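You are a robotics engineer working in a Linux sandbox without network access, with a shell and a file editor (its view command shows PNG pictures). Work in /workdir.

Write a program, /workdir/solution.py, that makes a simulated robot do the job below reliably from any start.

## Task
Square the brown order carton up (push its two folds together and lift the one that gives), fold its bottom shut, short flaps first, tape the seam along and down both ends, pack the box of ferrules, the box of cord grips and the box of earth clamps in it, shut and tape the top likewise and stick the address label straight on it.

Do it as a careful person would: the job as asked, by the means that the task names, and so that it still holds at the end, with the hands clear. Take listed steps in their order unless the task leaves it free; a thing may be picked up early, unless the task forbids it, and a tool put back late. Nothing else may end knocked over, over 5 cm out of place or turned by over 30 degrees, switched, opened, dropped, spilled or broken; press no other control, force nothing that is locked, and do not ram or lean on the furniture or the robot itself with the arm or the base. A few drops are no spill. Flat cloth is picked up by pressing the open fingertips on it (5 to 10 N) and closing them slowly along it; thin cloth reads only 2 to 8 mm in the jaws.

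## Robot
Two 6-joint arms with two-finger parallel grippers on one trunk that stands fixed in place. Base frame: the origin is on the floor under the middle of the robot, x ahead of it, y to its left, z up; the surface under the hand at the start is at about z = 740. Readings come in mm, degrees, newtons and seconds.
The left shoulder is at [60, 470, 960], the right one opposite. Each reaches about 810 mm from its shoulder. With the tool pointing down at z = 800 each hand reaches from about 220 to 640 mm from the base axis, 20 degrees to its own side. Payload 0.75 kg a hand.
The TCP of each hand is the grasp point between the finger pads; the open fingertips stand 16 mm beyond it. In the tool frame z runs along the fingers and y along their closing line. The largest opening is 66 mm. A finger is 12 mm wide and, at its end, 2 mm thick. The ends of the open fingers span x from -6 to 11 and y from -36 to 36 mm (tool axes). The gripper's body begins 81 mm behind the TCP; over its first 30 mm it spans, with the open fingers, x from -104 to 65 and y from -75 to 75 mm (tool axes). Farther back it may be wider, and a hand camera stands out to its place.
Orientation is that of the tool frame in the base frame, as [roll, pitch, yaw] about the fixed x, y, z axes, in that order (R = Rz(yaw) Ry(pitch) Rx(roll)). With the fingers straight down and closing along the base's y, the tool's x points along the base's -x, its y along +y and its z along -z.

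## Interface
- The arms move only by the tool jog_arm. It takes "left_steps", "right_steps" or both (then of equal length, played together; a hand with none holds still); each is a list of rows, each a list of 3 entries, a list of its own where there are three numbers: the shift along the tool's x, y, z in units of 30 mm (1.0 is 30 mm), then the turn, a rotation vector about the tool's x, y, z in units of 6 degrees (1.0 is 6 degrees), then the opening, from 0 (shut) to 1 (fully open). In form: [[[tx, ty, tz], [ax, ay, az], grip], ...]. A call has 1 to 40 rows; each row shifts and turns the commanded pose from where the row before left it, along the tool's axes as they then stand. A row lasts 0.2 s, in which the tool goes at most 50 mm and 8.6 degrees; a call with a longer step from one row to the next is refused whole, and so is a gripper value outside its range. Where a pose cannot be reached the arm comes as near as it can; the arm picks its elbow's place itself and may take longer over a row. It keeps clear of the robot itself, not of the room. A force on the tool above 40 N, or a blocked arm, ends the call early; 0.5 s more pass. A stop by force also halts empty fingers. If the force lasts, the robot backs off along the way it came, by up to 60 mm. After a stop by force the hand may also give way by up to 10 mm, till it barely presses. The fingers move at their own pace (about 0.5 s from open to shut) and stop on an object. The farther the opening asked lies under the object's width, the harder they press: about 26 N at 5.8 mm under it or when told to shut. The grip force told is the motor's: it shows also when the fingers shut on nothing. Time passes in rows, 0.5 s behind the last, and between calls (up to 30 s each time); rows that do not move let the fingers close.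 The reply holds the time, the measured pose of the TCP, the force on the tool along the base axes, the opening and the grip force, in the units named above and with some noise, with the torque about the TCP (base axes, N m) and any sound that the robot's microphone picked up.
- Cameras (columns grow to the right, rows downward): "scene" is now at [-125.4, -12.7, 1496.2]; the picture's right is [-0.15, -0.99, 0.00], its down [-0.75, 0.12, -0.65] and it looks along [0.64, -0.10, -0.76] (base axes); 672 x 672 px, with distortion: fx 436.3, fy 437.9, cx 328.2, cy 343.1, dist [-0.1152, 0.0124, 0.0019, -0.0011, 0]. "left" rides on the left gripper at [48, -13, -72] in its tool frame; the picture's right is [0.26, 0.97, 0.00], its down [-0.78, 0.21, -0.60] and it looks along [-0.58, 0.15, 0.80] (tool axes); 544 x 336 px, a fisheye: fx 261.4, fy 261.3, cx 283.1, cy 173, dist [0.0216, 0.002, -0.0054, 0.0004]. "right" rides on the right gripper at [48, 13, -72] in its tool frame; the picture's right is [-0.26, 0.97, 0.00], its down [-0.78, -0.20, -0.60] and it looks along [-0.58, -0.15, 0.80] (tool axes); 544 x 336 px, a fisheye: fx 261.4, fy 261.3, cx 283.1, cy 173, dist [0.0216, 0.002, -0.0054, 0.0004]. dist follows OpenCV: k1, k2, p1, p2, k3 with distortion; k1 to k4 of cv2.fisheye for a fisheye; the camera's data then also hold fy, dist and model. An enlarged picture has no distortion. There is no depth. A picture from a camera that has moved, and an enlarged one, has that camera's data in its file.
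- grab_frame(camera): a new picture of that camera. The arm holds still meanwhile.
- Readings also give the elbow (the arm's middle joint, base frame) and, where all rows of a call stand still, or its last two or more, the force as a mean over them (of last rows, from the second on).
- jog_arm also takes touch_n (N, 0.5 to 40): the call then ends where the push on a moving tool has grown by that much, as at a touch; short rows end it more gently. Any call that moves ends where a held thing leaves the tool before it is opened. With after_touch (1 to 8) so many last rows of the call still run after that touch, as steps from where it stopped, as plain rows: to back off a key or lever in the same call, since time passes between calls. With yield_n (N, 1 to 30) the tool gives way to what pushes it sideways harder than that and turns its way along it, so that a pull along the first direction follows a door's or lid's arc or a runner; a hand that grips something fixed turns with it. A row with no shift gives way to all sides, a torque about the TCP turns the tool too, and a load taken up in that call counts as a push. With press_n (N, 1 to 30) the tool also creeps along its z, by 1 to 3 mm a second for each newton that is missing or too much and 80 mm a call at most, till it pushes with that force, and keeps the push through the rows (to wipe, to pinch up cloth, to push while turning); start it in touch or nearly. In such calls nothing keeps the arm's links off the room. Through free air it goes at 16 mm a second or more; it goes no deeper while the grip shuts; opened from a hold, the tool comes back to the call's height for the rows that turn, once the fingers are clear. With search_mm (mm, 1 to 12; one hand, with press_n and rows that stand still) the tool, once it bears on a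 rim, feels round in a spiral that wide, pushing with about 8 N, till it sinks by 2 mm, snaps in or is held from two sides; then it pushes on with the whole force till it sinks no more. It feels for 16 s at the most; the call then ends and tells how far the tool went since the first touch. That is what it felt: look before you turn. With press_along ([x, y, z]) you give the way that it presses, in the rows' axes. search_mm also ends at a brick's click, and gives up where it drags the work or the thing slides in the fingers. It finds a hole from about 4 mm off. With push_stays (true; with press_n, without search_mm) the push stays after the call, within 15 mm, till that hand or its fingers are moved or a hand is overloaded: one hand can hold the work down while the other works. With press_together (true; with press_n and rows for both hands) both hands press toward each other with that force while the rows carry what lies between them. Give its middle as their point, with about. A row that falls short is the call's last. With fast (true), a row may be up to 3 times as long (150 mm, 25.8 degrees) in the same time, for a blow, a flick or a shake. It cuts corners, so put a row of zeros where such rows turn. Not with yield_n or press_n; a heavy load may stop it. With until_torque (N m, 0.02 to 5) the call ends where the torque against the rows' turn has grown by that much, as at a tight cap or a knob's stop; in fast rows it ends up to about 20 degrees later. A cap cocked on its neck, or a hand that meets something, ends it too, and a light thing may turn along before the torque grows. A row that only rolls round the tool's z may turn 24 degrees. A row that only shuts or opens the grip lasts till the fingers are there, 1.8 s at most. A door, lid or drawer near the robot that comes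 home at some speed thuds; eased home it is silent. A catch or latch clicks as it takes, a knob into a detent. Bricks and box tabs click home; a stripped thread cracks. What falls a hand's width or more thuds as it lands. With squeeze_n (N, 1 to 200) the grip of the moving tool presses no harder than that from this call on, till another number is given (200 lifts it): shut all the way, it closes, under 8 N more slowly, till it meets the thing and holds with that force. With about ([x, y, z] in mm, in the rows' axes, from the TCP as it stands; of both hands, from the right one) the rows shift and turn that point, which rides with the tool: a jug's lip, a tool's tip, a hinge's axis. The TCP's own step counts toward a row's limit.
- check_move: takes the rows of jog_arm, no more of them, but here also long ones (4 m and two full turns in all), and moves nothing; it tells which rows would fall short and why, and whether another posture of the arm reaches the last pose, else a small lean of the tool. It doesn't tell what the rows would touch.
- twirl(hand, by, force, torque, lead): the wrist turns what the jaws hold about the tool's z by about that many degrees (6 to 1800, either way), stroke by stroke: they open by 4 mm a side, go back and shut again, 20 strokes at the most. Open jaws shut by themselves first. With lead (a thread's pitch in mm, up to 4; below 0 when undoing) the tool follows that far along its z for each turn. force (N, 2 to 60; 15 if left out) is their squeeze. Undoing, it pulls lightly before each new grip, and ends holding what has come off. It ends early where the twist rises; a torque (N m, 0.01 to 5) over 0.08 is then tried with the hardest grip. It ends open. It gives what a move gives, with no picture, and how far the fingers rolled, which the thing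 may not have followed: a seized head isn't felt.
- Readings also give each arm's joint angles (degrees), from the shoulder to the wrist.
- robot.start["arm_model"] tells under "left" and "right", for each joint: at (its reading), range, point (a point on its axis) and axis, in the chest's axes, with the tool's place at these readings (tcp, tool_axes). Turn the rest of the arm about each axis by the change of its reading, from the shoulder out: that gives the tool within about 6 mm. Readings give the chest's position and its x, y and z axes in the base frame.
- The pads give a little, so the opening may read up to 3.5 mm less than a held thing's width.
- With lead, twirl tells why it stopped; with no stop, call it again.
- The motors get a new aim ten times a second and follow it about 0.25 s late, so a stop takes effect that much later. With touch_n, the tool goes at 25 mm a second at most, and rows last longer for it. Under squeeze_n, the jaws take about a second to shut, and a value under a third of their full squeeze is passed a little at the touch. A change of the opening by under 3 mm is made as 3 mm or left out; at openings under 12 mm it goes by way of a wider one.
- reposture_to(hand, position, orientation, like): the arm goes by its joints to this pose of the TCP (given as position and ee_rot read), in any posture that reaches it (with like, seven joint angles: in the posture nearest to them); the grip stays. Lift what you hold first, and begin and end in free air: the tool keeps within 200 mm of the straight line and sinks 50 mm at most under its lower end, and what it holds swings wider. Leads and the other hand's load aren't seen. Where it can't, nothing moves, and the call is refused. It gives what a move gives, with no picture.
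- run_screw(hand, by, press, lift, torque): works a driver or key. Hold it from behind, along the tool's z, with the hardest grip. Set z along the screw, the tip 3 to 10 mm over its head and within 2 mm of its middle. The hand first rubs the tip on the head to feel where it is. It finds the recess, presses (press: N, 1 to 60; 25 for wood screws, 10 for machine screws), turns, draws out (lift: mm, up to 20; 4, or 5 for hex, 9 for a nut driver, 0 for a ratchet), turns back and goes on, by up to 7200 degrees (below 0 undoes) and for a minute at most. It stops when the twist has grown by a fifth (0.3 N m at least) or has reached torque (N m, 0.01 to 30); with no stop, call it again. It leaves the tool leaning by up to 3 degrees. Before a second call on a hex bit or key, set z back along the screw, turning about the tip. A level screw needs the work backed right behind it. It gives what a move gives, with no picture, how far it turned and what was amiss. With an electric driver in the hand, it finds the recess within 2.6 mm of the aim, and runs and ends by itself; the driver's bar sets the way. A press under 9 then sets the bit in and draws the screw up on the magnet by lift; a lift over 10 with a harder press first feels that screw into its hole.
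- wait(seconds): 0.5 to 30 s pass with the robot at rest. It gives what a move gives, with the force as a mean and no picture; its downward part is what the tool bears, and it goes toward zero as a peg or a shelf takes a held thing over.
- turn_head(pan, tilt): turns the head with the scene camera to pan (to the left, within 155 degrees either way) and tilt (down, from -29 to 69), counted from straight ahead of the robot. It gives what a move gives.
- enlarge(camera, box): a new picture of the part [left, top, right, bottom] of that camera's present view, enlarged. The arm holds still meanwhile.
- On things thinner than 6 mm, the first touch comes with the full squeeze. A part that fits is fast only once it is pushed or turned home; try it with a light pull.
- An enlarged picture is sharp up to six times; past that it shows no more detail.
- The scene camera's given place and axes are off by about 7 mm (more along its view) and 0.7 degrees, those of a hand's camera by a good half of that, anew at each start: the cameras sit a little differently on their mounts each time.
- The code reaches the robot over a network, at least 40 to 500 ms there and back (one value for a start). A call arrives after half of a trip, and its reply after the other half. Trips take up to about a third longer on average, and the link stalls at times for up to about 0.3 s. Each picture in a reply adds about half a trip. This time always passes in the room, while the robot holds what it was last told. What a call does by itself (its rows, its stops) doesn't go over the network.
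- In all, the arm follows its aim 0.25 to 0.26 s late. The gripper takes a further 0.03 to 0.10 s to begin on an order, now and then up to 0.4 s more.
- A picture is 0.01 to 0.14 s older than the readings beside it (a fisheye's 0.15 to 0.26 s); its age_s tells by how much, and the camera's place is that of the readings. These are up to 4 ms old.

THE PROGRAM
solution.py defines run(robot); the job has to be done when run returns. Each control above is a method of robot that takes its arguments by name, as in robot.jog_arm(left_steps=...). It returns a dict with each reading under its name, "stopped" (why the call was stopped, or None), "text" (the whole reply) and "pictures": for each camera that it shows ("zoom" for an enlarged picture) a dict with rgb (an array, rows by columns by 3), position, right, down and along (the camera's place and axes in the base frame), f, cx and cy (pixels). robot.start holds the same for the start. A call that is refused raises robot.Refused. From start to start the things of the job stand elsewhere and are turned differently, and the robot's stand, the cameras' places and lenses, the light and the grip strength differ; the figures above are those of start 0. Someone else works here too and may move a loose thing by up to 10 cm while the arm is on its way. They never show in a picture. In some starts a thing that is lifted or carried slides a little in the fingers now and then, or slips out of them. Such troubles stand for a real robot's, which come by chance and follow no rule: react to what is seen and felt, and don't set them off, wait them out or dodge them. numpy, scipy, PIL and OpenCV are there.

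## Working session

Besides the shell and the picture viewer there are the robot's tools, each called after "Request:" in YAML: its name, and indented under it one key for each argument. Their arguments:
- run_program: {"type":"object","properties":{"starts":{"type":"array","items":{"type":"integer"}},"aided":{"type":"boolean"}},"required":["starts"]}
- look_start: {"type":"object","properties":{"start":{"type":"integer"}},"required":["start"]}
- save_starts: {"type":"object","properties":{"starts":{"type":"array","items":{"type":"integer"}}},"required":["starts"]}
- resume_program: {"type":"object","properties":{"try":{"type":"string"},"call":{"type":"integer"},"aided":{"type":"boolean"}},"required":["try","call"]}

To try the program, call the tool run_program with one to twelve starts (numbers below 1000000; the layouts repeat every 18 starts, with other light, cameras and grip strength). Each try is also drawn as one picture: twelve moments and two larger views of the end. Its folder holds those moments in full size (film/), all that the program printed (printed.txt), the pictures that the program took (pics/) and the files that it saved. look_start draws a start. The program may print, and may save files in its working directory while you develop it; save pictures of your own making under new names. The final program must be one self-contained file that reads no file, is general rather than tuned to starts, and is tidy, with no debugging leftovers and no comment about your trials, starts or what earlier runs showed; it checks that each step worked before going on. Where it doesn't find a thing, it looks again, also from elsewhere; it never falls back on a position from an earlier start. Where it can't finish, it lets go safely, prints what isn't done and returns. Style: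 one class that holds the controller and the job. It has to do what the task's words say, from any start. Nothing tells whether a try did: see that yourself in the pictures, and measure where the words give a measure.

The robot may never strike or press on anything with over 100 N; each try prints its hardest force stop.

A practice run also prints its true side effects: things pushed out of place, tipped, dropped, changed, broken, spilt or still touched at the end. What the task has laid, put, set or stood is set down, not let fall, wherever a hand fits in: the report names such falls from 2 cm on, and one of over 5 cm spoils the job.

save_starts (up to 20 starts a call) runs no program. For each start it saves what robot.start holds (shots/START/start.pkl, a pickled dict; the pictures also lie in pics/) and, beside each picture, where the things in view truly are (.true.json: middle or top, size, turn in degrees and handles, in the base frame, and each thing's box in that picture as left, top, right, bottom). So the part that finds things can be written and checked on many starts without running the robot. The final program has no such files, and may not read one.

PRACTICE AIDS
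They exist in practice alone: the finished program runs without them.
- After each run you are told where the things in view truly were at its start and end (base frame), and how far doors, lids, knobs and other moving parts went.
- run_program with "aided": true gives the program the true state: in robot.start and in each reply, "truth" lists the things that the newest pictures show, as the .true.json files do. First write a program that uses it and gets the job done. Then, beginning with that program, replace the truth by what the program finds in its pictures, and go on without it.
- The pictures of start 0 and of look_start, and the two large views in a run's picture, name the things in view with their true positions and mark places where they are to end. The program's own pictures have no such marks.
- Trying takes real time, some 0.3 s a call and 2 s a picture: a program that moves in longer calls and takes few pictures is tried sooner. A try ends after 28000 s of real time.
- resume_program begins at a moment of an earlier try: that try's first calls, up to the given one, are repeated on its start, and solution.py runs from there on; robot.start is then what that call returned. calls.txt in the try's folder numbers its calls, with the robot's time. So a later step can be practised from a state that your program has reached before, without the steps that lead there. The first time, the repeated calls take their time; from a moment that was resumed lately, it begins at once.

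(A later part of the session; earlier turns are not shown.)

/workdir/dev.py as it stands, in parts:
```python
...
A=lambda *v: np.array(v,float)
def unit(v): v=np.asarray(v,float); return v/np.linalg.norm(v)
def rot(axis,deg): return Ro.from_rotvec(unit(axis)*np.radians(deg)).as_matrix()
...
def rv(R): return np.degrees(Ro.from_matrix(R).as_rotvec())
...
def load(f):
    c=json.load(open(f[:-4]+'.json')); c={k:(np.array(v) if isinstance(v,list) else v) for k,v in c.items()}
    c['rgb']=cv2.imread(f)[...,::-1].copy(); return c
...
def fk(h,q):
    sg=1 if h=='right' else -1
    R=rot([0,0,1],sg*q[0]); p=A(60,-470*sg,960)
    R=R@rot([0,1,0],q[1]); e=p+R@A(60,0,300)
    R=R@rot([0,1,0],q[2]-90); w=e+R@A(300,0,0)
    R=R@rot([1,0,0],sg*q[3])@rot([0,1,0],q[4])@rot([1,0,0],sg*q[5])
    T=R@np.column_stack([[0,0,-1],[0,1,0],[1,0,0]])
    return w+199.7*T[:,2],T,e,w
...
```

```bash
cd /workdir; cat dev.py
```

```text
import numpy as np, cv2, json, os, pickle
from scipy.spatial.transform import Rotation as Ro
np.set_printoptions(precision=1, suppress=True, linewidth=200)
A=lambda *v: np.array(v,float)
def unit(v): v=np.asarray(v,float); return v/np.linalg.norm(v)
def rot(axis,deg): return Ro.from_rotvec(unit(axis)*np.radians(deg)).as_matrix()
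def frame(z,y=None,x=None):
    z=unit(z)
    if y is not None:
        y=unit(np.asarray(y,float)-z*np.dot(y,z)); x=np.cross(y,z)
    else:
        x=unit(np.asarray(x,float)-z*np.dot(x,z)); y=np.cross(z,x)
    return np.column_stack([x,y,z])
DOWN=frame([0,0,-1],[0,1,0])
def rv(R): return np.degrees(Ro.from_matrix(R).as_rotvec())
def eul(e): return Ro.from_euler('xyz',e,degrees=True).as_matrix()
class Dev:
    def __init__(s,robot):
        s.robot=robot; s.r=robot.start; s.cmd={}; s.g={}; s.n=0
        for h in ('left','right'):
            s.cmd[h]=s.pose(h); s.g[h]=s.r[h+'_grip_width']/66 if s.r[h+'_gripper_force']<3 else 0
        s.g={h:min(1,max(0,v)) for h,v in s.g.items()}
        if s.r['clock']>0:
            best=None
            for f in os.listdir('/workdir/states'):
                t,a,b=map(float,f[:-4].split('_')); e=abs(t-s.r['clock'])+abs(a-s.r['left_position'][1])+abs(b-s.r['right_position'][0])
                if best is None or e<best[0]: best=(e,f)
            if best[0]<2.5: s.cmd,s.g=pickle.load(open('/workdir/states/'+best[1],'rb'))
            print('state restored' if best[0]<2.5 else 'NO STATE',best)
    def key(s): return '/workdir/states/%.1f_%.0f_%.0f.pkl'%(s.r['clock'],s.r['left_position'][1],s.r['right_position'][0])
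    def keep(s): pickle.dump((s.cmd,s.g),open(s.key(),'wb'))
    def pose(s,h): return np.array(s.r[h+'_position'],float), eul(s.r[h+'_ee_rot'])
    def rows(s,h,way,n):
        p,R=s.cmd[h]; g=s.g[h]; out=[]
        for w,k in zip(way,n):
            w=w or (None,None,None)
            p1=p if w[0] is None else np.asarray(w[0],float); R1=R if w[1] is None else w[1]
            if len(w)>2 and w[2] is not None: g=w[2]
            d=rv(R.T@R1)/k; dp=(p1-p)/k
            for i in range(k):
                out.append([(R.T@dp/30).tolist(),(d/6).tolist(),float(g)])
                R=R@Ro.from_rotvec(np.radians(d)).as_matrix()
            p=p1
        return out,(p,R),g
    def count(s,h,way,v,w):
        p,R=s.cmd[h]; n=[]
        for x in way:
            x=x or (None,None)
            p1=p if x[0] is None else np.asarray(x[0],float); R1=R if x[1] is None else x[1]
            n.append(max(1,int(np.ceil(max(np.linalg.norm(p1-p)/v,np.linalg.norm(rv(R.T@R1))/w)))))
            p,R=p1,R1
        return n
    def go(s,left=None,right=None,v=30,w=7,rest=0,quiet=False,**kw):
        ways={h:(x if isinstance(x,list) else [x]) for h,x in (('left',left),('right',right)) if x is not None}
        m=max(len(x) for x in ways.values())
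        ways={h:x+[None]*(m-len(x)+rest) for h,x in ways.items()}
        n=np.max([s.count(h,x,v,w) for h,x in ways.items()],axis=0)
        R={}; full={}
        for h,x in ways.items():
            p_,R_=s.cmd[h]; g_=s.g[h]; full[h]=[]
            for w_ in x:
                w_=w_ or (None,None); p_=p_ if w_[0] is None else w_[0]; R_=R_ if w_[1] is None else w_[1]; g_=w_[2] if len(w_)>2 and w_[2] is not None else g_
                full[h].append((p_,R_,g_))
        for h,x in ways.items(): R[h],s.cmd[h],s.g[h]=s.rows(h,x,n)
        for i in range(0,int(sum(n)),40):
            s.r=s.robot.jog_arm(**{h+'_steps':x[i:i+40] for h,x in R.items()},**kw)
            extra=[l for l in s.r['text'].split('\n') if not l.startswith(('left_','right_','clock','chest','head','left joints','right joints','truth'))]
            if extra: print('   !',' | '.join(extra).replace('the force on the tool changed by as much as was asked; the commanded pose now lies on the row\'s line, as far along as the tool got','touch')[:300])
            if s.r['stopped'] or 'out of reach' in s.r['text']:
                for h in ways: s.cmd[h]=s.pose(h)
                if 'held thing left' in str(s.r['stopped'])+s.r['text']:
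                    import re
                    k=i+int(re.search(r'row (\d+)',s.r['text']).group(1))-1; j=int(np.searchsorted(np.cumsum(n),k,side='right'))
                    rem={h:[(w_ or (None,None)) for w_ in x[j:]] for h,x in full.items()}
                    return s.go(**rem,v=v,w=w,quiet=quiet,**kw)
                break
        if not quiet:
            for h in ways: s.show(h)
        if 'press_n' in kw or 'yield_n' in kw:
            for h in ways: s.cmd[h]=s.pose(h)
        s.keep()
        return s.r
    def show(s,h):
        p,R=s.pose(h); c,Rc=s.cmd[h]
        print(f"t{s.r['clock']:.0f} {h[0].upper()} p",p,'err',p-c,rv(R@Rc.T),'F',np.array(s.r[h+'_contact_force']),'w',s.r[h+'_grip_width'],s.r[h+'_gripper_force'],'q',np.round(np.delete(s.r[h+'_joint angles'],2)).astype(int))
    def pic(s,cam='scene'):
        r=s.robot.grab_frame(camera=cam); s.truth=r.get('truth'); return r['pictures'][cam]
    def zoom(s,centre,radius,cam='scene',c=None):
        c=c or s.scene_cam()
        u=project(c,np.array([centre],float))[0]; d=np.linalg.norm(np.array(centre)-c['position']); k=radius/d*c['f']
        H,W=c['rgb'].shape[:2]
        box=[int(max(0,u[0]-k)),int(max(0,u[1]-k)),int(min(W,u[0]+k)),int(min(H,u[1]+k))]
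        r=s.robot.enlarge(camera=cam,box=box); s.truth=r.get('truth'); return r['pictures']['zoom']
    def scene_cam(s):
        if not hasattr(s,'sc'): s.sc=s.pic()
        return s.sc
    def tell(s,key='carton'):
        t=s.truth; t=t['things'] if isinstance(t,dict) else t
        o=[]
        for x in t or []:
            if key in x['name']:
                nm=x['name'].replace('brown order carton','C')
                o.append(f"{nm}:{x['now']}" if 'now' in x else f"{nm}:{x.get('centre',x.get('top'))} yaw {x.get('yaw')} tilt {x.get('tilt')}")
        print('   T','; '.join(sorted(x for x in o if 'inside' not in x)).replace('C ','').replace('bottom flap','B').replace('top flap','T').replace('.0',''))
def project(c,P):
    Q=(np.asarray(P,float)-c['position'])@np.array([c['right'],c['down'],c['along']]).T
    x,y=Q[...,0]/Q[...,2],Q[...,1]/Q[...,2]
    if c.get('model')=='radial':
        k1,k2,p1,p2,k3=c['dist']; r2=x*x+y*y; g=1+k1*r2+k2*r2**2+k3*r2**3
        x,y=x*g+2*p1*x*y+p2*(r2+2*x*x),y*g+p1*(r2+2*y*y)+2*p2*x*y
    elif c.get('model')=='fisheye':
        r=np.hypot(Q[...,0],Q[...,1]); t=np.arctan2(r,Q[...,2]); k=c['dist']
        td=t*(1+k[0]*t**2+k[1]*t**4+k[2]*t**6+k[3]*t**8); x,y=Q[...,0]/r*td,Q[...,1]/r*td
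    return np.stack([c['f']*x+c['cx'],c.get('fy',c['f'])*y+c['cy']],-1)
def ray(c,uv):
    uv=np.asarray(uv,float).reshape(-1,1,2)
    K=np.array([[c['f'],0,c['cx']],[0,c.get('fy',c['f']),c['cy']],[0,0,1]])
    if c.get('model')=='radial': n=cv2.undistortPoints(uv,K,np.array(c['dist'],float))
    elif c.get('model')=='fisheye': n=cv2.fisheye.undistortPoints(uv,K,np.array(c['dist'],float))
    else: n=cv2.undistortPoints(uv,K,None)
    n=n.reshape(-1,2); d=np.c_[n,np.ones(len(n))]@np.array([c['right'],c['down'],c['along']])
    return d/np.linalg.norm(d,axis=1,keepdims=True)
def onz(c,uv,z):
    d=ray(c,uv); p=np.array(c['position']); return p+d*((z-p[2])/d[:,2])[:,None]
def load(f):
    c=json.load(open(f[:-4]+'.json')); c={k:(np.array(v) if isinstance(v,list) else v) for k,v in c.items()}
    c['rgb']=cv2.imread(f)[...,::-1].copy(); return c
def campose(h,eye,target,up):
    sg=1 if h=='right' else -1
    Cr=np.column_stack([A(-0.26*sg,0.97,0),A(-0.78,-0.2*sg,-0.6),A(-0.58,-0.15*sg,0.8)])
    u,_,vt=np.linalg.svd(Cr); Cr=u@vt
    al=unit(np.asarray(target,float)-eye); dn=unit(-np.asarray(up,float)+al*np.dot(up,al)); rt=np.cross(dn,al)
    R=np.column_stack([rt,dn,al])@Cr.T
    return np.asarray(eye,float)-R@A(48,13*sg,-72),R
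LIM=A([-175,175],[-104,70],[2,178],[-175,175],[-105,126],[-175,175])
def fk(h,q):
    sg=1 if h=='right' else -1
    R=rot([0,0,1],sg*q[0]); p=A(60,-470*sg,960)
    R=R@rot([0,1,0],q[1]); e=p+R@A(60,0,300)
    R=R@rot([0,1,0],q[2]-90); w=e+R@A(300,0,0)
    R=R@rot([1,0,0],sg*q[3])@rot([0,1,0],q[4])@rot([1,0,0],sg*q[5])
    T=R@np.column_stack([[0,0,-1],[0,1,0],[1,0,0]])
    return w+199.7*T[:,2],T,e,w
def ik(h,p,T,flip=False):
    sg=1 if h=='right' else -1
    w=np.asarray(p,float)-199.7*T[:,2]-A(60,-470*sg,960)
    az=np.degrees(np.arctan2(w[1],w[0])); r=np.hypot(w[0],w[1]); D=np.hypot(r,w[2]); a=np.hypot(60,300)
    if D>a+300-0.5: return None
    el=np.degrees(np.arctan2(w[2],r)); b=np.degrees(np.arccos((a*a+D*D-300**2)/(2*a*D))); g=np.degrees(np.arccos((a*a+300**2-D*D)/(2*a*300)))
    q2=90-(el+b)-np.degrees(np.arctan2(60,300)); pitch=-(el+b)+(180-g); q3=pitch-q2+90
    M=(rot([0,0,1],az)@rot([0,1,0],pitch)).T@T@np.column_stack([[0,0,-1],[0,1,0],[1,0,0]]).T
    q4,q5,q6=Ro.from_matrix(M).as_euler('XYX',degrees=True)
    if flip: q4,q5,q6=(q4+360)%360-180,-q5,(q6+360)%360-180
    return A(sg*az,q2,q3,sg*q4,q5,sg*q6)
def ok(h,p,T):
    q=ik(h,p,T)
    return q is not None and bool(np.all((q>LIM[:,0])&(q<LIM[:,1])))
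def truth(s,name):
    t=s['truth']; t=t['things'] if isinstance(t,dict) else t
    return next((x for x in t if x['name']==name),None)
def _q(s,h): return np.delete(s.r[h+'_joint angles'],2).astype(float)
def _jway(s,h,p,R,g=None,flip=False,q6=None):
    q0=ik(h,*s.cmd[h],flip=s.q(h)[4]<0); qm=s.q(h)
    if q0 is None: q0=qm
    q0=q0+360*np.round((qm-q0)/360); q1=ik(h,p,R,flip)
    assert q1 is not None and np.all((q1>LIM[:,0])&(q1<LIM[:,1])),(h,q1)
    n=int(max(2,np.max(np.abs(q1-q0)/A(4,4,5,7,7,7))))+1
    return [fk(h,q0+(q1-q0)*t)[:2]+(g,) for t in np.linspace(0,1,n+1)[1:]]
def _goq(s,left=None,right=None,flip=False,**kw):
    ways={h:s.jway(h,*x,flip=flip) for h,x in (('left',left),('right',right)) if x is not None}
    return s.go(**ways,v=45,w=8.4,**kw)
Dev.q=_q; Dev.jway=_jway; Dev.goq=_goq
def ortho(c,o,ex,ey,xr,yr,s=3,grid=20,gamma=0.8):
    xx,yy=np.meshgrid(np.arange(xr[0],xr[1],1/s),np.arange(yr[1],yr[0],-1/s))
    P=np.asarray(o,float)+xx[...,None]*np.asarray(ex,float)+yy[...,None]*np.asarray(ey,float)
    uv=project(c,P).astype(np.float32)
    im=cv2.remap(c['rgb'][...,::-1].copy(),uv[...,0],uv[...,1],cv2.INTER_LINEAR)
    im=(255*(im/255.)**gamma).astype(np.uint8)
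    if grid:
        ov=im.copy()
        for x in range(int(np.ceil(xr[0]/grid))*grid,int(xr[1]),grid):
            k=int((x-xr[0])*s); cv2.line(ov,(k,0),(k,im.shape[0]),(255,0,0),1); cv2.putText(im,str(x),(k,12),0,.4,(0,0,255)); cv2.putText(ov,str(x),(k,12),0,.4,(0,0,255))
        for y in range(int(np.ceil(yr[0]/grid))*grid,int(yr[1]),grid):
            k=int((yr[1]-y)*s); cv2.line(ov,(0,k),(im.shape[1],k),(255,0,0),1); cv2.putText(im,str(y),(0,k),0,.4,(0,0,255)); cv2.putText(ov,str(y),(0,k),0,.4,(0,0,255))
        im=cv2.addWeighted(im,.6,ov,.4,0)
    return im
Z=A(0,0,1); X=A(1,0,0); Y=A(0,1,0)
def _log(s):
    with open('log.pkl','ab') as f: pickle.dump(({h:(s.cmd[h][0].copy(),s.cmd[h][1].copy()) for h in s.cmd},{k:v for k,v in s.r.items() if k not in('pictures','truth')}),f)
_go0=Dev.go
def _go(s,*a,**k):
    r=_go0(s,*a,**k); _log(s); return r
Dev.go=_go
def readlog(f):
    o=[]
    with open(f,'rb') as g:
        while 1:
            try: o.append(pickle.load(g))
            except EOFError: return o
def things(t): return t['things'] if isinstance(t,dict) else (t or [])
def gunpose(t,guess):
    from scipy.optimize import least_squares
    g=next((x for x in things(t) if 'gun' in x['name']),None)
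    if g is None: return None
    c=A(*g['centre']); hd=A(*g['handles'][0])
    def res(v):
        R=Ro.from_rotvec(v).as_matrix()@guess
        tilt=np.degrees(np.arccos(np.clip(R[2,2],-1,1))); yaw=np.degrees(np.arctan2(R[1,0],R[0,0]))
        return np.r_[R@A(-94,-16,0)+c-hd,tilt-g['tilt'],((yaw-g['yaw']+180)%360-180)*np.hypot(R[0,0],R[1,0]),v*.3]
    v=least_squares(res,np.zeros(3)).x
    return c,Ro.from_rotvec(v).as_matrix()@guess
ROLLER=A(141.5,-50.5,0)
def gunR(m,e):
    xg=-np.cos(np.radians(e))*m-np.sin(np.radians(e))*Z; zg=-np.cross(m,Z)
    return np.column_stack([xg,np.cross(zg,xg),zg])
def viewpose(h,eye,target):
    best=None; al=unit(np.asarray(target,float)-eye)
    for a in range(0,360,15):
        up=rot(al,a)@unit(Z-al*al[2]); p,R=campose(h,np.asarray(eye,float),target,up); q=ik(h,p,R)
        if q is None or not ok(h,p,R): continue
        c=abs(q[3])+abs(q[5])+(200 if abs(q[4])<15 else 0)+(500 if min(p[2],(p+R@A(-104,0,-100))[2])<800 else 0)
        if best is None or c<best[0]: best=(c,p,R)
    return best[1:]
class Gun:
    def __init__(s,d):
        s.d=d; a=np.radians(38); s.Rt=frame(A(np.sin(a),0,-np.cos(a)),x=-X); s.pt=A(-46,-16,0)
    def rel(s,fit=False):
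        d=s.d; p,R=d.pose('right'); gp=gunpose(d.truth,R@s.Rt.T)
        if gp is None: print('no gun'); return
        c,G=gp; k=[x for x in things(d.truth) if x['name']=='brown order carton']; s.c,s.G=c,G
        print('  TCP in gun',G.T@(p-c),'rot',rv(s.Rt@R.T@G),'roller',c+G@ROLLER,'elev %.0f'%np.degrees(np.arctan2(-G[2,0],G[2,1])),np.round(G[:,2],2).tolist(),[(x['centre'],x['yaw']) for x in k])
        if fit: s.Rt=G.T@R; s.pt=G.T@(p-c)
    def pose(s,roller,G): return (roller+G@(s.pt-ROLLER),G@s.Rt)
def _hzoom(s,cam,centre,radius):
    p,R=s.pose(cam); sg=1 if cam=='right' else -1
    Cr=np.column_stack([A(-0.26*sg,0.97,0),A(-0.78,-0.2*sg,-0.6),A(-0.58,-0.15*sg,0.8)]); C=R@Cr
    c=dict(position=p+R@A(48,13*sg,-72),right=C[:,0],down=C[:,1],along=C[:,2],f=261.4,cx=283,cy=173,model='fisheye',dist=[0,0,0,0],rgb=np.zeros((336,544)))
    return s.zoom(centre,radius,cam,c)
Dev.hzoom=_hzoom
def jac(h,q):
    p,T,_,_=fk(h,q); J=np.zeros((6,6))
    for i in range(6):
        dq=np.zeros(6); dq[i]=1e-3; p2,T2,_,_=fk(h,q+dq); J[:3,i]=(p2-p)/1000/np.radians(1e-3); J[3:,i]=rv(T2@T.T)/1e-3
    return J
KJ=A(75,270,110,58,70,8)
def loaded(h,p,R,F,flip=False):
    q=ik(h,p,R,flip); assert q is not None,(h,p)
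    dq=np.degrees(jac(h,q)[:3].T@np.asarray(F,float)/KJ)
    return fk(h,q+dq)[:2]
def tip(p,R): return (p-16*R[:,2],R)
def sd(a): return np.sin(np.radians(a))
def cd(a): return np.cos(np.radians(a))
def heading(a): return A(cd(a),sd(a),0)
def _tipat(s,h): p,R=s.pose(h); return p+16*R[:,2]
Dev.tipat=_tipat
def _carton(s):
    T={x['name'].replace('brown order carton','').strip():x for x in things(s.truth) if 'brown order carton' in x['name']}
    th=T['left wall']['now'] if 'left wall' in T else 180-T['back wall']['now'] if 'back wall' in T else None
    c=T.get(''); print('   C theta',th,c and (c['centre'],c['yaw'],c['tilt']),{k.replace(' flap','').replace('bottom','B').replace('top','T'):v['now'] for k,v in T.items() if 'flap' in k and abs(v['now'])>1})
    return th,c,T
Dev.carton=_carton
def _box(s):
    th,c,T=s.carton()
    k=T['inside']; C=A(*k['top']); return C,k['yaw'],T
Dev.box=_box
def _brief(s,h='right'):
    p,R=s.pose(h); print(f"t{s.r['clock']:.0f} {h[0]} err",p-s.cmd[h][0],'F',np.array(s.r[h+'_contact_force']),'w',s.r[h+'_grip_width'],end='')
Dev.brief=_brief

def _stand(s,z=919,at=A(390,-160,900),r=250,show=True):
    if show: s.brief()
    s.zoom(at,r); th,c,T=s.carton()
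    a=heading(c['yaw']+180); C=A(*c['centre'])+72*heading(c['yaw']+90); C[2]=z
    return C,a,np.cross(Z,a)
Dev.stand=_stand
def _hz(s,cam,box):
    r=s.robot.enlarge(camera=cam,box=box); s.truth=r.get('truth'); return r['pictures']['zoom']
Dev.hz=_hz
def branch(h,p,R,q4):
    q=ik(h,p,R)
    if q is None: return None
    return q if abs((q[3]-q4+180)%360-180)<=90 else ik(h,p,R,True)
def gunway(G,P,m,e0,q4,lam=0.15):
    best=None
    for e in e0+np.arange(-20,20.01,0.25):
        p,R=G.pose(P,gunR(m,e)); q=branch('right',p,R,q4)
        if q is None: continue
        c=(e-e0)**2+lam*max(0,abs(q[3]-q4)-15)**2
        if best is None or c<best[0]: best=(c,e,p,R,q)
    return best[1:]
def singular(G,C,a):
    best=None
    for s in range(-100,111,5):
      for e in range(20,70,1):
        q=ik('right',*G.pose(C+s*a,gunR(-a,e)))
        if q is not None and (best is None or q[4]<best[0]): best=(q[4],s,e)
    return best
def singular(G,C,a):
    from scipy.optimize import minimize
    def f(v):
        q=ik('right',*G.pose(C+v[0]*a,gunR(-a,v[1]))); return 999 if q is None else q[4]**2
    r=minimize(f,A(40,40),method='Nelder-Mead',options=dict(initial_simplex=[[40,40],[70,40],[40,50]],xatol=.05,fatol=1e-4))
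    return r.x[0],r.x[1],r.fun**.5
def _sync(s,h,p=None,R=None):
    if p is None: p,R=s.cmd[h]
    s.r=s.robot.reposture_to(hand=h,position=list(map(float,p)),orientation=Ro.from_matrix(R).as_euler('xyz',degrees=True).tolist())
    s.cmd[h]=(np.array(p,float),R); s.show(h); s.keep()
Dev.sync=_sync
```

```bash
cd /workdir; cat v/reg.py; cat solution.py; cat v/hand.py
```

```text
import sys; sys.path.insert(0,'/workdir')
from dev import *
from scipy.optimize import least_squares
XR=(220,640); YR=(-660,520)
def grid(z=740):
    xx,yy=np.meshgrid(np.arange(XR[0],XR[1],1.),np.arange(YR[0],YR[1],1.),indexing='ij')
    return np.dstack([xx,yy,np.full_like(xx,z)])
def warp(c,P):
    uv=project(c,P).astype(np.float32); H,W=c['rgb'].shape[:2]
    m=(uv[...,0]>2)&(uv[...,0]<W-3)&(uv[...,1]>2)&(uv[...,1]<H-3)&((P-c['position'])@c['along']>20)
    return cv2.remap(c['rgb'],uv[...,0],uv[...,1],cv2.INTER_LINEAR),m
def mosaic(cs,P):
    acc=np.zeros(P.shape); wt=np.zeros(P.shape[:2])
    for c in cs:
        im,m=warp(c,P); w=np.minimum(cv2.distanceTransform(m.astype(np.uint8),cv2.DIST_L2,3),200)**2*(1 if c.get('model')!='radial' else 1e-6)
        acc+=im*w[...,None]; wt+=w
    return (acc/np.maximum(wt,1e-9)[...,None]).astype(np.uint8)
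def moved(c,v):
    R=Ro.from_rotvec(np.radians(v[3:])).as_matrix()
    return dict(c,position=c['position']+v[:3],right=R@c['right'],down=R@c['down'],along=R@c['along'])
def band(im):
    g=np.log(im.astype(np.float32).mean(2)+10); g=cv2.GaussianBlur(g,(0,0),1.2)-cv2.GaussianBlur(g,(0,0),6)
    return g/np.sqrt(cv2.GaussianBlur(g*g,(0,0),8)+1e-5)
def woody(im):
    h=cv2.cvtColor(cv2.GaussianBlur(im,(0,0),1),cv2.COLOR_RGB2HSV); return (h[...,0]>=8)&(h[...,0]<=34)&(h[...,1]>35)&(h[...,1]<175)&(h[...,2]>75)
def matches(ref,okref,c,P,reach,half=20,step=14):
    im,m=warp(c,P); m&=woody(im); g=band(im); k=np.ones((2*half+7,)*2,np.uint8)
    good=cv2.erode(m.astype(np.uint8),k,borderValue=0)>0; out=[]
    for i in range(half,P.shape[0]-half,step):
        for j in range(half,P.shape[1]-half,step):
            if not good[i,j]: continue
            i0,j0=max(0,i-half-reach),max(0,j-half-reach)
            s=cv2.matchTemplate(ref[i0:i+half+reach+1,j0:j+half+reach+1],g[i-half:i+half+1,j-half:j+half+1],cv2.TM_CCOEFF_NORMED)
            _,best,_,(u,v)=cv2.minMaxLoc(s)
            if best<.45 or not(0<u<s.shape[1]-1 and 0<v<s.shape[0]-1) or not okref[i0+v+half,j0+u+half]: continue
            du=.5*(s[v,u-1]-s[v,u+1])/(s[v,u-1]-2*best+s[v,u+1]-1e-9); dv=.5*(s[v-1,u]-s[v+1,u])/(s[v-1,u]-2*best+s[v+1,u]-1e-9)
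            out.append((P[i,j],P[i0+v+half,j0+u+half]+A(dv,du,0),best))
    return out
def register(ref,okref,c,P):
    v=np.zeros(6)
    for reach,sc in ((34,5),(14,2),(5,.7),(4,.5)):
        cc=moved(c,v); M=matches(ref,okref,cc,P,reach)
        if len(M)<12: return None,len(M),0
        uv=project(cc,A(*[m[0] for m in M])); Q=A(*[m[1] for m in M])
        def res(x):
            k=moved(c,x); d=ray(k,uv); e=k['position']+d*((Q[:,2]-k['position'][2])/d[:,2])[:,None]-Q
            return np.r_[e[:,:2].ravel(),x[:3]/15*sc,x[3:]/4*sc]
        for s in (sc*3,sc): r=least_squares(res,v,loss='cauchy',f_scale=s); v=r.x
        e=np.linalg.norm(r.fun[:-6].reshape(-1,2),axis=1)
    return v,int((e<1).sum()),float(np.median(e))
if __name__=='__main__':
  for st in sys.argv[1:]:
    D=pickle.load(open(f'runs/077_start{st}/cal.pkl','rb')); P=grid()
    T=json.load(open(f'shots/{st}/pics/000_scene.true.json')); T=things(T)
    c=next(x for x in T if x['name']=='brown order carton'); u=heading(c['yaw']); n=np.cross(Z,u); s=(P-A(*c['centre']))@u; t=(P-A(*c['centre']))@n
    on=(s>-103)&(s<243)&(abs(t)<127); P[on,2]=747+6*np.minimum((s[on]+100)/140,1)-4*np.maximum(0,(s[on]-40)/200)
    M=mosaic(D['scene'],P); cv2.imwrite(f'v/mos{st}.png',M[::-1,::-1,::-1]); ref=band(M); okref=cv2.erode(woody(M).astype(np.uint8),np.ones((31,31),np.uint8))>0
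    out=[]
    for h,c,q,qc,pose in D['hand']:
        v,n,e=register(ref,okref,c,P); out.append((h,{k:x for k,x in c.items() if k!='rgb'},q,qc,pose,v,n,e)); print(h[0],q.round(),v,n,round(e,2),flush=True)
    pickle.dump(out,open(f'v/reg{st}.pkl','wb'))
import sys; sys.path.insert(0,'/workdir'); sys.path.insert(0,'/workdir/v')
from dev import *
from hand import hand
def run(robot):
    d=Dev(robot); rng=np.random.default_rng(5); data=dict(scene=[],hand=[])
    park={'left':(A(250,560,1050),DOWN,1),'right':(A(250,-640,1050),DOWN,1)}
    d.goq(**park,quiet=True,rest=2); c=d.pic(); data['scene'].append(c); data['truth']=d.truth
    for x in (330,540):
        for y in (-520,-290,-60,170,400): data['scene'].append(d.zoom(A(x,y,740),150,c=c))
    for h,sg in (('left',1),('right',-1)):
        H=hand(h,66); n=0
        while n<26:
            eye=A(rng.uniform(230,520),sg*rng.uniform(-180,420),rng.uniform(900,1040))
            al=rot(Z,rng.uniform(0,360))@rot(X,rng.uniform(0,45))@-Z; tg=eye+al*(740-eye[2])/al[2]
            if not(280<tg[0]<560 and -480<tg[1]<350): continue
            p,R=campose(h,eye,tg,heading(rng.uniform(0,360)))
            if not ok(h,p,R): continue
            q=ik(h,p,R)
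            if q[4]<15 or abs(q[3])>130 or q[2]<35: continue
            way=d.jway(h,p,R); P=np.vstack([H@w[1].T+w[0] for w in way])
            if P[:,2].min()<855 or P[:,0].max()>590 or (P[:,0]<200).any() and P[P[:,0]<200,2].min()<880: continue
            d.goq(**{h:(p,R)},quiet=True,rest=3); c=d.pic(h); n+=1
            data['hand'].append((h,c,d.q(h),q,d.pose(h)))
        d.go(**{h:(d.cmd[h][0]*A(1,1,0)+1020*Z,None)},quiet=True) if ok(h,d.cmd[h][0]*A(1,1,0)+1020*Z,d.cmd[h][1]) else 0
        d.goq(**{h:park[h]},quiet=True)
    pickle.dump(data,open('cal.pkl','wb'))
import sys; sys.path.insert(0,'/workdir')
from dev import *
def boxpts(lo,hi,step=10):
    g=[np.linspace(l,h,max(2,int((h-l)/step)+1)) for l,h in zip(lo,hi)]
    return np.array(np.meshgrid(*g)).reshape(3,-1).T
def hand(h,w):
    sg=1 if h=='right' else -1
    P=[boxpts((-20,-75,-111),(20,75,-81)),boxpts((-30,-30,-200),(25,30,-111)),boxpts((35,sg*13-15,-100),(65,sg*13+15,-68)),
       boxpts((-21,-21,-23),(21,21,0))@rot(Y,25).T+A(-82.5,0,-104.6),boxpts((-80,-20,-135),(-30,20,-115))]
    for s in (1,-1):
        for z in np.arange(16,-82,-7.):
            k=16-z
            P.append(A(*[(x,s*(w/2+y),z) for x in (-6-min(k*.4,25),5+k*.18) for y in (k*.1,2+min(k*.42,32))]))
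    return np.vstack(P)
if __name__=='__main__':
    C=A(396,-143,865); a=heading(-13); b=np.cross(Z,a)
    for tau in (25,35):
      for h,s in (('left',1),('right',-1)):
        for xs in (1,-1):
          for ph in (-45,0,45):
            R=rot(b,ph)@frame(-s*b*cd(tau)-Z*sd(tau),x=-xs*Z); p,R=tip(C+s*73.5*b,R)
            P=hand(h,60)@R.T+p
            print(tau,h,xs,ph,ik(h,p,R),ok(h,p,R),'low %.0f'%(P[:,2].min()-865))
```

```bash
cd /workdir; sed -i 's/for reach,sc in ((34,5),(14,2),(5,.7),(4,.5))/for reach,sc in ((48,6),(20,3),(8,1),(4,.5))/' v/reg.py; (python3 v/reg.py 0 > v/r0.txt & python3 v/reg.py 10 > v/r10.txt; wait; python3 v/reg.py 3 > v/r3.txt); paste v/r0.txt | head -60
```

```text
l [ 37.  23.  90.  36.  52. 115.] [-2.3 -0.   2.  -1.2 -1.1  1.3] 160 0.29
l [ 58.  12. 113. -37.  73. -34.] [-10.   -4.9  -5.2  -1.8  -0.1  -0.8] 207 0.27
l [  59.    4.  120.  -55.   53. -111.] [-8.  -0.9 -2.2 -2.1  1.4 -1.3] 207 0.22
l [ 26.   4. 114.  23.  58.  74.] [-2.6 -1.2  0.4 -1.  -1.1  1.1] 257 0.23
l [15. 27. 98. 48. 75. 12.] [-4.  -3.8 -1.3  0.5 -1.6  1.7] 201 0.46
l [ 62.  52.  40.  -5. 119. -12.] [-5.2 -7.  -4.4 -1.7 -0.2 -0.3] 149 0.19
l [ 40.   9. 110.  17.  36. 154.] [-4.8  0.8  2.6 -1.8 -1.2  0.8] 209 0.23
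l [  56.   42.   59.  -46.   90. -158.] [-4.7 -2.4 -1.7 -1.9  0.9 -1.3] 254 0.21
l [ 29. -11. 134.  -5.  50. -56.] [-9.3 -6.6 -1.4 -1.2 -2.   0.5] 235 0.71
l [ 17.   3. 120.  30.  76.  -8.] [-5.8 -5.7 -2.9 -0.1 -1.9  1.3] 277 0.33
l [52. 18. 87.  5. 91. 16.] [-5.9 -7.2 -2.6 -1.5 -0.8  0.3] 410 0.21
l [ 36.  19. 110.  86.  53.  12.] [-1.1 -3.  -2.9  1.2 -0.7  2.1] 272 0.67
l [33. 32. 78. 30. 92. 35.] [-3.7 -5.9 -1.8 -0.8 -1.2  1.2] 213 0.57
l [ 49.  14. 112.  79.  31.  44.] [-1.2 -2.1 -0.2  0.9 -0.9  2.1] 217 0.43
l [ 52.  33.  72.  35.  51. 123.] [-2.2 -1.6  2.3 -1.7 -0.8  1.2] 150 0.22
l [  56.   19.  105.  -40.   42. -120.] [-9.4 -2.7 -0.5 -2.1  0.2 -1. ] 185 0.19
l [ 64.  18. 100. -33.  31. -92.] [-9.6 -3.8 -0.4 -2.2 -0.1 -0.8] 252 0.63
l [ 32.   1. 129.  27.  25.  71.] [-2.2 -0.4  2.  -0.6 -1.1  1.2] 161 0.19
l [  57.   17.  101.  -35.   41. -121.] [-10.   -4.8   1.8  -1.8  -0.2  -0.9] 288 0.71
l [  62.   18.  102.  -45.   66. -102.] [-8.8 -2.6 -2.7 -2.1  0.7 -1.2] 199 0.25
l [ 41.  -6. 137. -48.  46. -80.] [-12.5  -4.4  -4.1  -2.1  -0.4  -1. ] 191 0.2
l [ 46.  -3. 126. -55.  24. -92.] [-11.9  -3.3  -1.5  -2.   -0.1  -1.3] 224 0.45
l [ 55.  13. 108.  18.  32. 130.] [-1.9 -0.5  4.  -2.  -0.3  0.7] 145 0.2
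l [48. 51. 56. 67. 52. 48.] [ 2.1 -3.8 -0.9 -0.3 -0.6  2. ] 286 0.6
l [ 29.   7. 114. -14.  33. -87.] [-9.7 -3.9  0.4 -1.6 -2.   0.2] 122 0.88
l [ 49.  13. 110. -46.  81. -66.] [-9.2 -2.7 -5.6 -1.9  0.2 -1.2] 207 0.24
r [ 21.   2. 123.  17.  76.  29.] [ 8.4 -5.1  3.  -3.   2.4 -2.8] 190 0.37
r [38. 43. 60. 20. 75. 79.] [ 5.9 -2.6 -2.  -2.6  2.1 -3.1] 124 0.59
r [ 53. -14. 148. -74.  47. -32.] [ 5.6 -8.7  3.5  2.2 -1.4 -2.7] 315 0.62
r [  54.   38.   68.  -27.   59. -121.] [ 3.5 -6.5 -0.6  0.2  0.3 -4. ] 107 0.68
r [  8.  27.  85.  17. 112.  37.] [ 7.7 -4.7  2.5 -4.1  2.1 -1.8] 151 0.68
r [ 11.   7. 120.  28.  44.  10.] [ 6.3 -2.4  2.8 -0.2  3.2 -2.6] 213 0.64
r [ 62.  43.  63.  14.  27. 106.] [ 4.7 -1.  -2.7 -1.1  3.5 -2.2] 162 0.26
r [ 40.  20. 101.  51.  56.  69.] [ 4.7 -2.5 -2.1 -2.3  3.8 -1.5] 84 0.36
r [45. 24. 85. 24. 93.  4.] [ 5.9 -0.5  3.4 -4.3  1.1 -2.5] 175 0.63
r [ 32.  -9. 131.  13.  45.  88.] [ 7.3 -5.7 -0.5 -1.2  2.5 -3.2] 278 0.4
r [ 71.  21. 101. -68.  65. -82.] [ 3.3 -5.9  3.2  2.6 -1.5 -2.7] 209 0.37
r [30. 42. 63. 28. 99. 38.] [ 5.6 -0.5  0.8 -4.2  1.8 -2.2] 208 0.48
r [ 32.   5. 113.  37.  68.   8.] [ 4.9 -1.6  3.4 -2.7  3.3 -2.2] 381 0.36
r [55. 32. 68.  9. 95. 46.] [ 4.7 -1.1  0.3 -3.4 -0.5 -3.6] 307 0.45
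r [ -4.  -6. 135.  22.  63.  15.] [ 8.  -5.   3.7 -0.9  3.6 -2.6] 157 0.56
r [ 45.  24.  93.  18.  38. 109.] [ 3.9 -3.4 -4.  -1.2  2.6 -2.7] 136 0.44
r [ 45.  24. 106.  82.  58.   9.] [ 4.7 -2.2  2.1 -1.9  4.6  0.2] 188 0.43
r [37. 31. 81. 18. 72. 45.] [ 4.7 -0.9 -0.6 -3.   1.5 -3.2] 187 0.58
r [ 44.  25.  82.   9.  86. -56.] [ 1.3 -2.8  5.  -3.2  0.6 -3.5] 306 0.41
r [ -5.   9. 126.  28.  80.  11.] [ 9.5 -6.7  4.5 -2.1  4.4 -1.6] 85 0.98
r [ 10.  28.  78.   4. 111.  12.] [10.2 -4.1  2.9 -3.7  1.7 -2.9] 183 0.82
r [ 40.  23.  90.   0.  72. -44.] [ 1.9 -1.9  4.8 -2.3  0.8 -3.8] 270 0.51
r [ 50.  49.  51. -12. 107. -22.] [ 0.8  0.4  2.5 -2.8 -2.  -3.6] 185 0.52
r [ 51.  40.  59. -13. 106. -12.] [ 1.9  0.4  1.5 -2.5 -2.  -3.7] 261 0.46
r [  54.   18.  101.  -36.   75. -103.] [ 2.6 -6.6  4.  -0.4 -2.3 -3.7] 250 0.62
r [ 53. -10. 144. -83.  29. -29.] [ 6.2 -6.9  2.7  2.  -0.1 -3. ] 290 0.47Traceback (most recent call last):
  File "/workdir/v/reg.py", line 55, in <module>
    c=next(x for x in T if x['name']=='brown order carton'); u=heading(c['yaw']); n=np.cross(Z,u); s=(P-A(*c['centre']))@u; t=(P-A(*c['centre']))@n
StopIteration
```

```bash
cd /workdir; sed -i "s/c=next(x for x in T if x\['name'\]=='brown order carton')/c=next((x for x in T if x['name']=='brown order carton'),dict(centre=(381,-152,744),yaw=-91))/" v/reg.py; python3 v/reg.py 10 > v/r10.txt &
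cat > v/fit.py <<'E'
import sys; sys.path.insert(0,'/workdir')
from dev import *
from scipy.optimize import least_squares
def RV(v): return Ro.from_rotvec(np.radians(v)).as_matrix()
def axes(h,q):
    sg=1 if h=='right' else -1
    R0=rot(Z,sg*q[0]); p=A(60,-470*sg,960); R1=R0@rot(Y,q[1]); e=p+R1@A(60,0,300); R2=R1@rot(Y,q[2]-90); w=e+R2@A(300,0,0)
    R3=R2@rot(X,sg*q[3]); R4=R3@rot(Y,q[4])
    return [(p,sg*Z),(p,R0@Y),(e,R0@Y),(w,sg*R2@X),(w,R3@Y),(w,sg*R4@X)]
def grav(h,q):
    p,T,e,w=fk(h,q); ax=axes(h,q); sh=ax[0][0]
    ms=[(1,0.8,(sh+e)/2),(2,0.7,(e+w)/2),(5,0.9,p+T@A(-10,0,-115))]
    return A(*[sum(np.cross(c-ax[i][0],-9.81*m*Z)@ax[i][1]/1000 for j,m,c in ms if j>=i) for i in range(6)])
D={}
for st in (0,3,10):
    try: L=pickle.load(open(f'v/reg{st}.pkl','rb'))
    except: continue
    D[st]=[x for x in L if x[5] is not None and x[6]>60 and x[7]<.9]
def obs(x):
    h,c,q,qc,pose,v,n,e=x; C=np.column_stack([c['right'],c['down'],c['along']]); p,R=pose
    return dict(h=h,q=q,qc=qc,cp=c['position']+v[:3],cR=RV(v[3:])@C,mp=R.T@(c['position']-p),mR=R.T@C,g=grav(h,q),pose=pose)
O={st:[obs(x) for x in L] for st,L in D.items()}
def resid(o,scene,off,mount,comp,back):
    dq=off+comp*o['g']+back*np.tanh(o['g']/.03)
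    p,R,_,_=fk(o['h'],o['q']+dq); p0,R0,_,_=fk(o['h'],o['q'])
    p=p+(o['pose'][0]-p0); R=R@R0.T@o['pose'][1]
    cp=p+R@(o['mp']+mount[:3]); cR=R@RV(mount[3:])@o['mR']
    S=RV(scene[3:]); piv=A(-125,-13,1496); op=piv+scene[:3]+S@(o['cp']-piv); oR=S@o['cR']
    return np.r_[op-cp,rv(oR@cR.T)]
def fit(st,usec,useb):
    def un(v): return v[:6],{'left':v[6:12],'right':v[12:18]},{'left':v[18:24],'right':v[24:30]},v[30:36],v[36:42]
    def f(v,raw=False):
        sc,off,mo,co,ba=un(v); r=A(*[resid(o,sc,off[o['h']],mo[o['h']],co*usec,ba*useb) for o in O[st]])
        if raw: return r
        return np.r_[(r/A(1,1,1,.25,.25,.25)).ravel(),sc/A(4,4,4,.4,.4,.4),v[6:18]/3,v[18:30]/np.tile(A(2,2,2,.25,.25,.25),2),co/3,ba/1]
    v=least_squares(f,np.zeros(42),loss='soft_l1').x; r=f(v,True); sc,off,mo,co,ba=un(v)
    np.set_printoptions(precision=2)
    print(st,usec,useb,len(r),'rms',r.std(0)); print('  scene',sc,'\n  offL',off['left'],'offR',off['right'],'\n  mL',mo['left'],'mR',mo['right'],'\n  comp',co,'back',ba)
    return v,r
if __name__=='__main__':
  for st in O:
    o=O[st][0]; print('fk check',o['pose'][0]-fk(o['h'],o['q'])[0],o['mp'])
    for a,b in ((0,0),(1,0),(1,1)): fit(st,a,b)
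E
wait; python3 v/fit.py
```

```text
fk check [-0.1  0.3  0.4] [ 48.6 -12.9 -72.8]
0 0 0 51 rms [0.78 1.35 0.73 0.15 0.18 0.07]
  scene [ 1.74  8.04 -2.73  0.08  0.04 -1.17] 
  offL [ 0.46 -0.07  0.48  0.66 -2.32 -0.56] offR [-0.54  0.52 -0.22 -0.84  1.66  4.73] 
  mL [-2.12 -1.32  0.92 -0.63  0.22  0.03] mR [-0.85 -0.52 -0.33 -0.05 -0.11  0.02] 
  comp [0. 0. 0. 0. 0. 0.] back [0. 0. 0. 0. 0. 0.]
0 1 0 51 rms [0.79 1.32 0.72 0.14 0.18 0.07]
  scene [ 1.73  7.95 -2.66  0.09  0.07 -1.15] 
  offL [ 0.47 -0.18  1.03  0.67 -2.32 -0.54] offR [-0.52  0.44  0.27 -0.82  1.69  4.72] 
  mL [-2.12 -1.31  0.9  -0.61  0.24  0.03] mR [-0.85 -0.52 -0.21 -0.07 -0.08  0.02] 
  comp [-0.    0.01 -0.15  0.19  0.22  0.68] back [0. 0. 0. 0. 0. 0.]
0 1 1 51 rms [0.79 1.32 0.72 0.14 0.18 0.07]
  scene [ 1.72  7.94 -2.66  0.09  0.07 -1.15] 
  offL [ 0.47 -0.2   0.92  0.67 -2.32 -0.54] offR [-0.51  0.41  0.15 -0.82  1.69  4.72] 
  mL [-2.13 -1.31  0.9  -0.61  0.24  0.03] mR [-0.85 -0.52 -0.21 -0.07 -0.08  0.02] 
  comp [ 0.    0.01 -0.15  0.22  0.23  0.51] back [-0.    0.02  0.12 -0.01 -0.    0.01]
fk check [-0.29  0.38 -0.14] [ 48.38 -12.59 -72.8 ]
3 0 0 46 rms [1.31 1.99 0.97 0.17 0.16 0.07]
  scene [ 1.48 -2.8   0.95 -0.34 -0.12 -0.36] 
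  offL [ 2.23  0.75 -0.   -4.56 -2.03  1.17] offR [-0.53 -0.31  0.26  1.05  1.47  2.59] 
  mL [-1.36  4.48 -0.55  0.55 -0.06 -0.03] mR [ 3.98  1.86  2.07 -0.04  0.2   0.  ] 
  comp [0. 0. 0. 0. 0. 0.] back [0. 0. 0. 0. 0. 0.]
3 1 0 46 rms [1.31 2.01 0.83 0.16 0.18 0.07]
  scene [ 2.13 -2.89  1.   -0.33 -0.08 -0.34] 
  offL [ 2.18  0.99  0.1  -4.55 -2.03  1.17] offR [-0.55  0.04  0.24  1.08  1.49  2.57] 
  mL [-1.33  4.5  -0.68  0.51 -0.07 -0.03] mR [4.03 1.79 2.03 0.   0.17 0.  ] 
  comp [-0.   -0.03 -0.04 -0.09 -0.13 -0.59] back [0. 0. 0. 0. 0. 0.]
3 1 1 46 rms [1.29 2.01 0.83 0.16 0.17 0.07]
  scene [ 2.17 -2.86  1.02 -0.33 -0.08 -0.34] 
  offL [ 2.18  0.89  0.09 -4.55 -2.03  1.17] offR [-0.54 -0.05  0.21  1.08  1.5   2.57] 
  mL [-1.33  4.5  -0.65  0.52 -0.07 -0.03] mR [4.03 1.79 2.03 0.   0.16 0.01] 
  comp [-0.   -0.03 -0.04 -0.01 -0.4  -0.34] back [-0.    0.09  0.03 -0.02  0.07 -0.02]
fk check [-0.37  0.07  0.  ] [ 48.65 -12.49 -72.82]
10 0 0 50 rms [0.9  1.24 0.84 0.16 0.19 0.07]
  scene [10.36 13.84 -0.94 -0.    0.26 -1.35] 
  offL [ 2.25  0.68 -0.38 -5.55 -1.89  1.63] offR [-0.24  0.42 -0.58 -0.54  1.05 -1.39] 
  mL [ 3.92 -2.66  0.94 -0.08  0.06  0.01] mR [ 6.38  3.11 -7.01 -0.29  0.07 -0.02] 
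  comp [0. 0. 0. 0. 0. 0.] back [0. 0. 0. 0. 0. 0.]
10 1 0 50 rms [0.87 1.14 0.82 0.17 0.18 0.07]
  scene [10.86 13.67 -0.93  0.02  0.3  -1.32] 
  offL [ 2.22  0.79  0.51 -5.56 -1.89  1.65] offR [-0.23  0.61  0.16 -0.49  1.08 -1.42] 
  mL [ 4.   -2.65  0.74 -0.09  0.07  0.  ] mR [ 6.46  3.11 -6.98 -0.28  0.07 -0.02] 
  comp [ 0.   -0.01 -0.26  0.09  0.13  0.43] back [0. 0. 0. 0. 0. 0.]
10 1 1 50 rms [0.86 1.14 0.82 0.17 0.18 0.07]
  scene [10.85 13.65 -0.94  0.02  0.3  -1.32] 
  offL [ 2.22  0.67  0.44 -5.56 -1.89  1.65] offR [-0.23  0.49  0.1  -0.49  1.08 -1.42] 
  mL [ 4.   -2.65  0.74 -0.09  0.07  0.  ] mR [ 6.45  3.11 -6.97 -0.28  0.07 -0.02] 
  comp [ 0.   -0.01 -0.26  0.1   0.19  0.46] back [ 0.    0.13  0.06 -0.   -0.02 -0.  ]
```

```bash
cd /workdir; cat > v/fit2.py <<'E'
import sys; sys.path.insert(0,'/workdir'); sys.path.insert(0,'/workdir/v')
from fit import *
def resid2(o,scene,a,U):
    off,mount,base,gain,link=a[:6],a[6:12],a[12:18]*U[0],a[18:24]*U[1],a[24:27]*U[2]
    q=o['q']; dq=off+gain*np.radians(q-A(40,20,90,0,60,0))
    p,R,e,w=fk(o['h'],q+dq); p0,R0,_,_=fk(o['h'],q); sh=A(60,470 if o['h']=='left' else -470,960)
    p=p+link[0]*unit(e-sh)+link[1]*unit(w-e)+link[2]*R[:,2]
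    p=p+(o['pose'][0]-p0); R=R@R0.T@o['pose'][1]; B=RV(base[3:]); p=sh+base[:3]+B@(p-sh); R=B@R
    cp=p+R@(o['mp']+mount[:3]); cR=R@RV(mount[3:])@o['mR']
    S=RV(scene[3:]); piv=A(-125,-13,1496); op=piv+scene[:3]+S@(o['cp']-piv); oR=S@o['cR']
    return np.r_[op-cp,rv(oR@cR.T)]
sig=np.r_[[3]*6,4,4,4,.3,.3,.3,3,3,3,.3,.3,.3,[1]*6,2,2,2]
def fit2(st,U):
    def f(v,raw=False):
        a={'left':v[6:33],'right':v[33:]}; r=A(*[resid2(o,v[:6],a[o['h']],U) for o in O[st]])
        if raw: return r
        return np.r_[(r/A(1,1,1,.2,.2,.1)).ravel(),v[:6]/A(5,5,5,.5,.5,.5),v[6:]/np.tile(sig,2)]
    v=least_squares(f,np.zeros(60),loss='soft_l1').x; r=f(v,True); np.set_printoptions(precision=2)
    print(st,U,'rms',r.std(0),'scene',v[:6])
    for a in (v[6:33],v[33:]): print('   off',a[:6],'m',a[6:12],*[a[i:j] for (i,j),u in zip(((12,18),(18,24),(24,27)),U) if u])
for st in O:
    for U in ((1,0,0),(0,1,0),(0,0,1)): fit2(st,U)
E
python3 v/fit2.py
```

```text
0 (1, 0, 0) rms [0.79 1.32 0.75 0.14 0.17 0.06] scene [ 1.42  6.74 -2.42  0.07  0.04 -0.96]
   off [ 0.25 -0.24  0.48  0.72 -2.27 -0.57] m [-2.04 -1.3   0.71 -0.66  0.22  0.02] [-1.79 -0.78 -0.31  0.12  0.04 -0.  ]
   off [-0.35  0.72 -0.23 -0.89  1.62  4.72] m [-1.04 -0.53 -0.01 -0.05 -0.13  0.03] [ 1.12 -0.71  1.18  0.13 -0.07 -0.  ]
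0 (0, 1, 0) rms [0.81 1.02 0.66 0.17 0.16 0.07] scene [ 1.68  8.18 -3.39  0.14  0.01 -1.11]
   off [ 0.33 -0.21  0.63  0.6  -2.29 -0.6 ] m [-2.31 -1.23  1.39 -0.63  0.23  0.02] [ 0.17  0.29  0.08 -0.04 -0.   -0.02]
   off [-0.5   0.73 -0.56 -0.82  1.72  4.71] m [-0.9  -0.48  0.31 -0.04 -0.13  0.03] [ 0.11  0.19  0.4   0.03  0.09 -0.  ]
0 (0, 0, 1) rms [0.89 1.   0.72 0.15 0.17 0.06] scene [ 2.36  8.85 -2.16  0.08  0.02 -1.08]
   off [ 0.26 -0.17  0.54  0.65 -2.27 -0.65] m [-2.21 -1.24  0.76 -0.7   0.22  0.02] [ 0.27 -0.39  0.2 ]
   off [-0.5   0.39 -0.09 -0.85  1.65  4.67] m [-0.9  -0.52  0.35 -0.04 -0.11  0.03] [2.15 1.49 0.09]
3 (1, 0, 0) rms [0.77 1.63 0.65 0.1  0.13 0.06] scene [ 0.25 -1.67  1.72 -0.28 -0.25 -0.17]
   off [ 1.7  -0.39  0.94 -4.37 -2.07  0.89] m [-1.38  4.85 -0.85  0.32 -0.   -0.02] [-0.41 -2.77 -0.59  0.37 -0.19 -0.01]
   off [-0.63 -0.88  0.33  0.91  1.52  2.34] m [4.19 1.84 1.42 0.01 0.22 0.02] [ 0.32  5.23 -0.01 -0.17  0.34 -0.01]
3 (0, 1, 0) rms [1.31 1.41 0.71 0.19 0.15 0.08] scene [ 2.64 -3.27  1.52 -0.45 -0.03 -0.4 ]
   off [ 2.39  1.11 -0.44 -4.45 -2.02  1.22] m [-1.3   4.54 -0.97  0.5  -0.07 -0.03] [-0.47 -0.4   0.1   0.02  0.27  0.03]
   off [-0.67 -0.31  0.55  1.04  1.37  2.49] m [ 4.32  1.85  0.8  -0.01  0.21  0.02] [-0.2  -0.51 -0.5   0.01 -0.07 -0.04]
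3 (0, 0, 1) rms [1.31 1.59 0.74 0.17 0.14 0.06] scene [ 2.84 -4.56 -0.94 -0.5  -0.14 -0.76]
   off [ 2.4   0.67 -0.05 -4.51 -2.06  1.02] m [-1.01  4.77 -0.15  0.42 -0.04 -0.02] [ 0.49  6.78 -0.03]
   off [-1.13 -0.16  0.2   0.92  1.5   2.43] m [4.14 1.87 0.26 0.   0.16 0.02] [-3.5  -2.37  0.08]
10 (1, 0, 0) rms [0.84 1.23 0.75 0.17 0.16 0.06] scene [ 8.03 11.4  -0.6   0.05  0.13 -1.03]
   off [ 1.84  0.47 -0.14 -5.36 -1.86  1.49] m [ 4.25 -2.51  0.38 -0.18  0.05 -0.01] [-3.05 -2.13 -0.5   0.13 -0.33 -0.02]
   off [-0.04  0.39 -0.59 -0.7   1.06 -1.46] m [ 6.32  3.27 -7.02 -0.28  0.04 -0.02] [0.62 0.09 0.73 0.12 0.06 0.  ]
10 (0, 1, 0) rms [0.81 0.92 0.85 0.18 0.17 0.06] scene [11.24 14.16 -1.55  0.01  0.28 -1.32]
   off [ 2.11  0.72 -0.46 -5.55 -1.85  1.55] m [ 3.75 -2.53  1.56 -0.13  0.06 -0.01] [ 0.13  0.23  0.3   0.01  0.05 -0.02]
   off [-0.24  0.74 -1.   -0.52  1.08 -1.42] m [ 6.56  3.24 -6.54 -0.27  0.08 -0.02] [ 0.01  0.24  0.51 -0.01  0.2   0.01]
10 (0, 0, 1) rms [0.81 0.77 0.77 0.17 0.17 0.06] scene [11.87 15.11 -0.38 -0.09  0.24 -1.31]
   off [ 2.02  0.39 -0.19 -5.5  -1.86  1.45] m [ 3.96 -2.57  0.96 -0.19  0.07 -0.01] [0.19 1.64 0.25]
   off [-0.28  0.29 -0.41 -0.62  1.08 -1.45] m [ 6.52  3.34 -5.21 -0.26  0.04 -0.02] [ 2.83  1.79 -0.87]
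```

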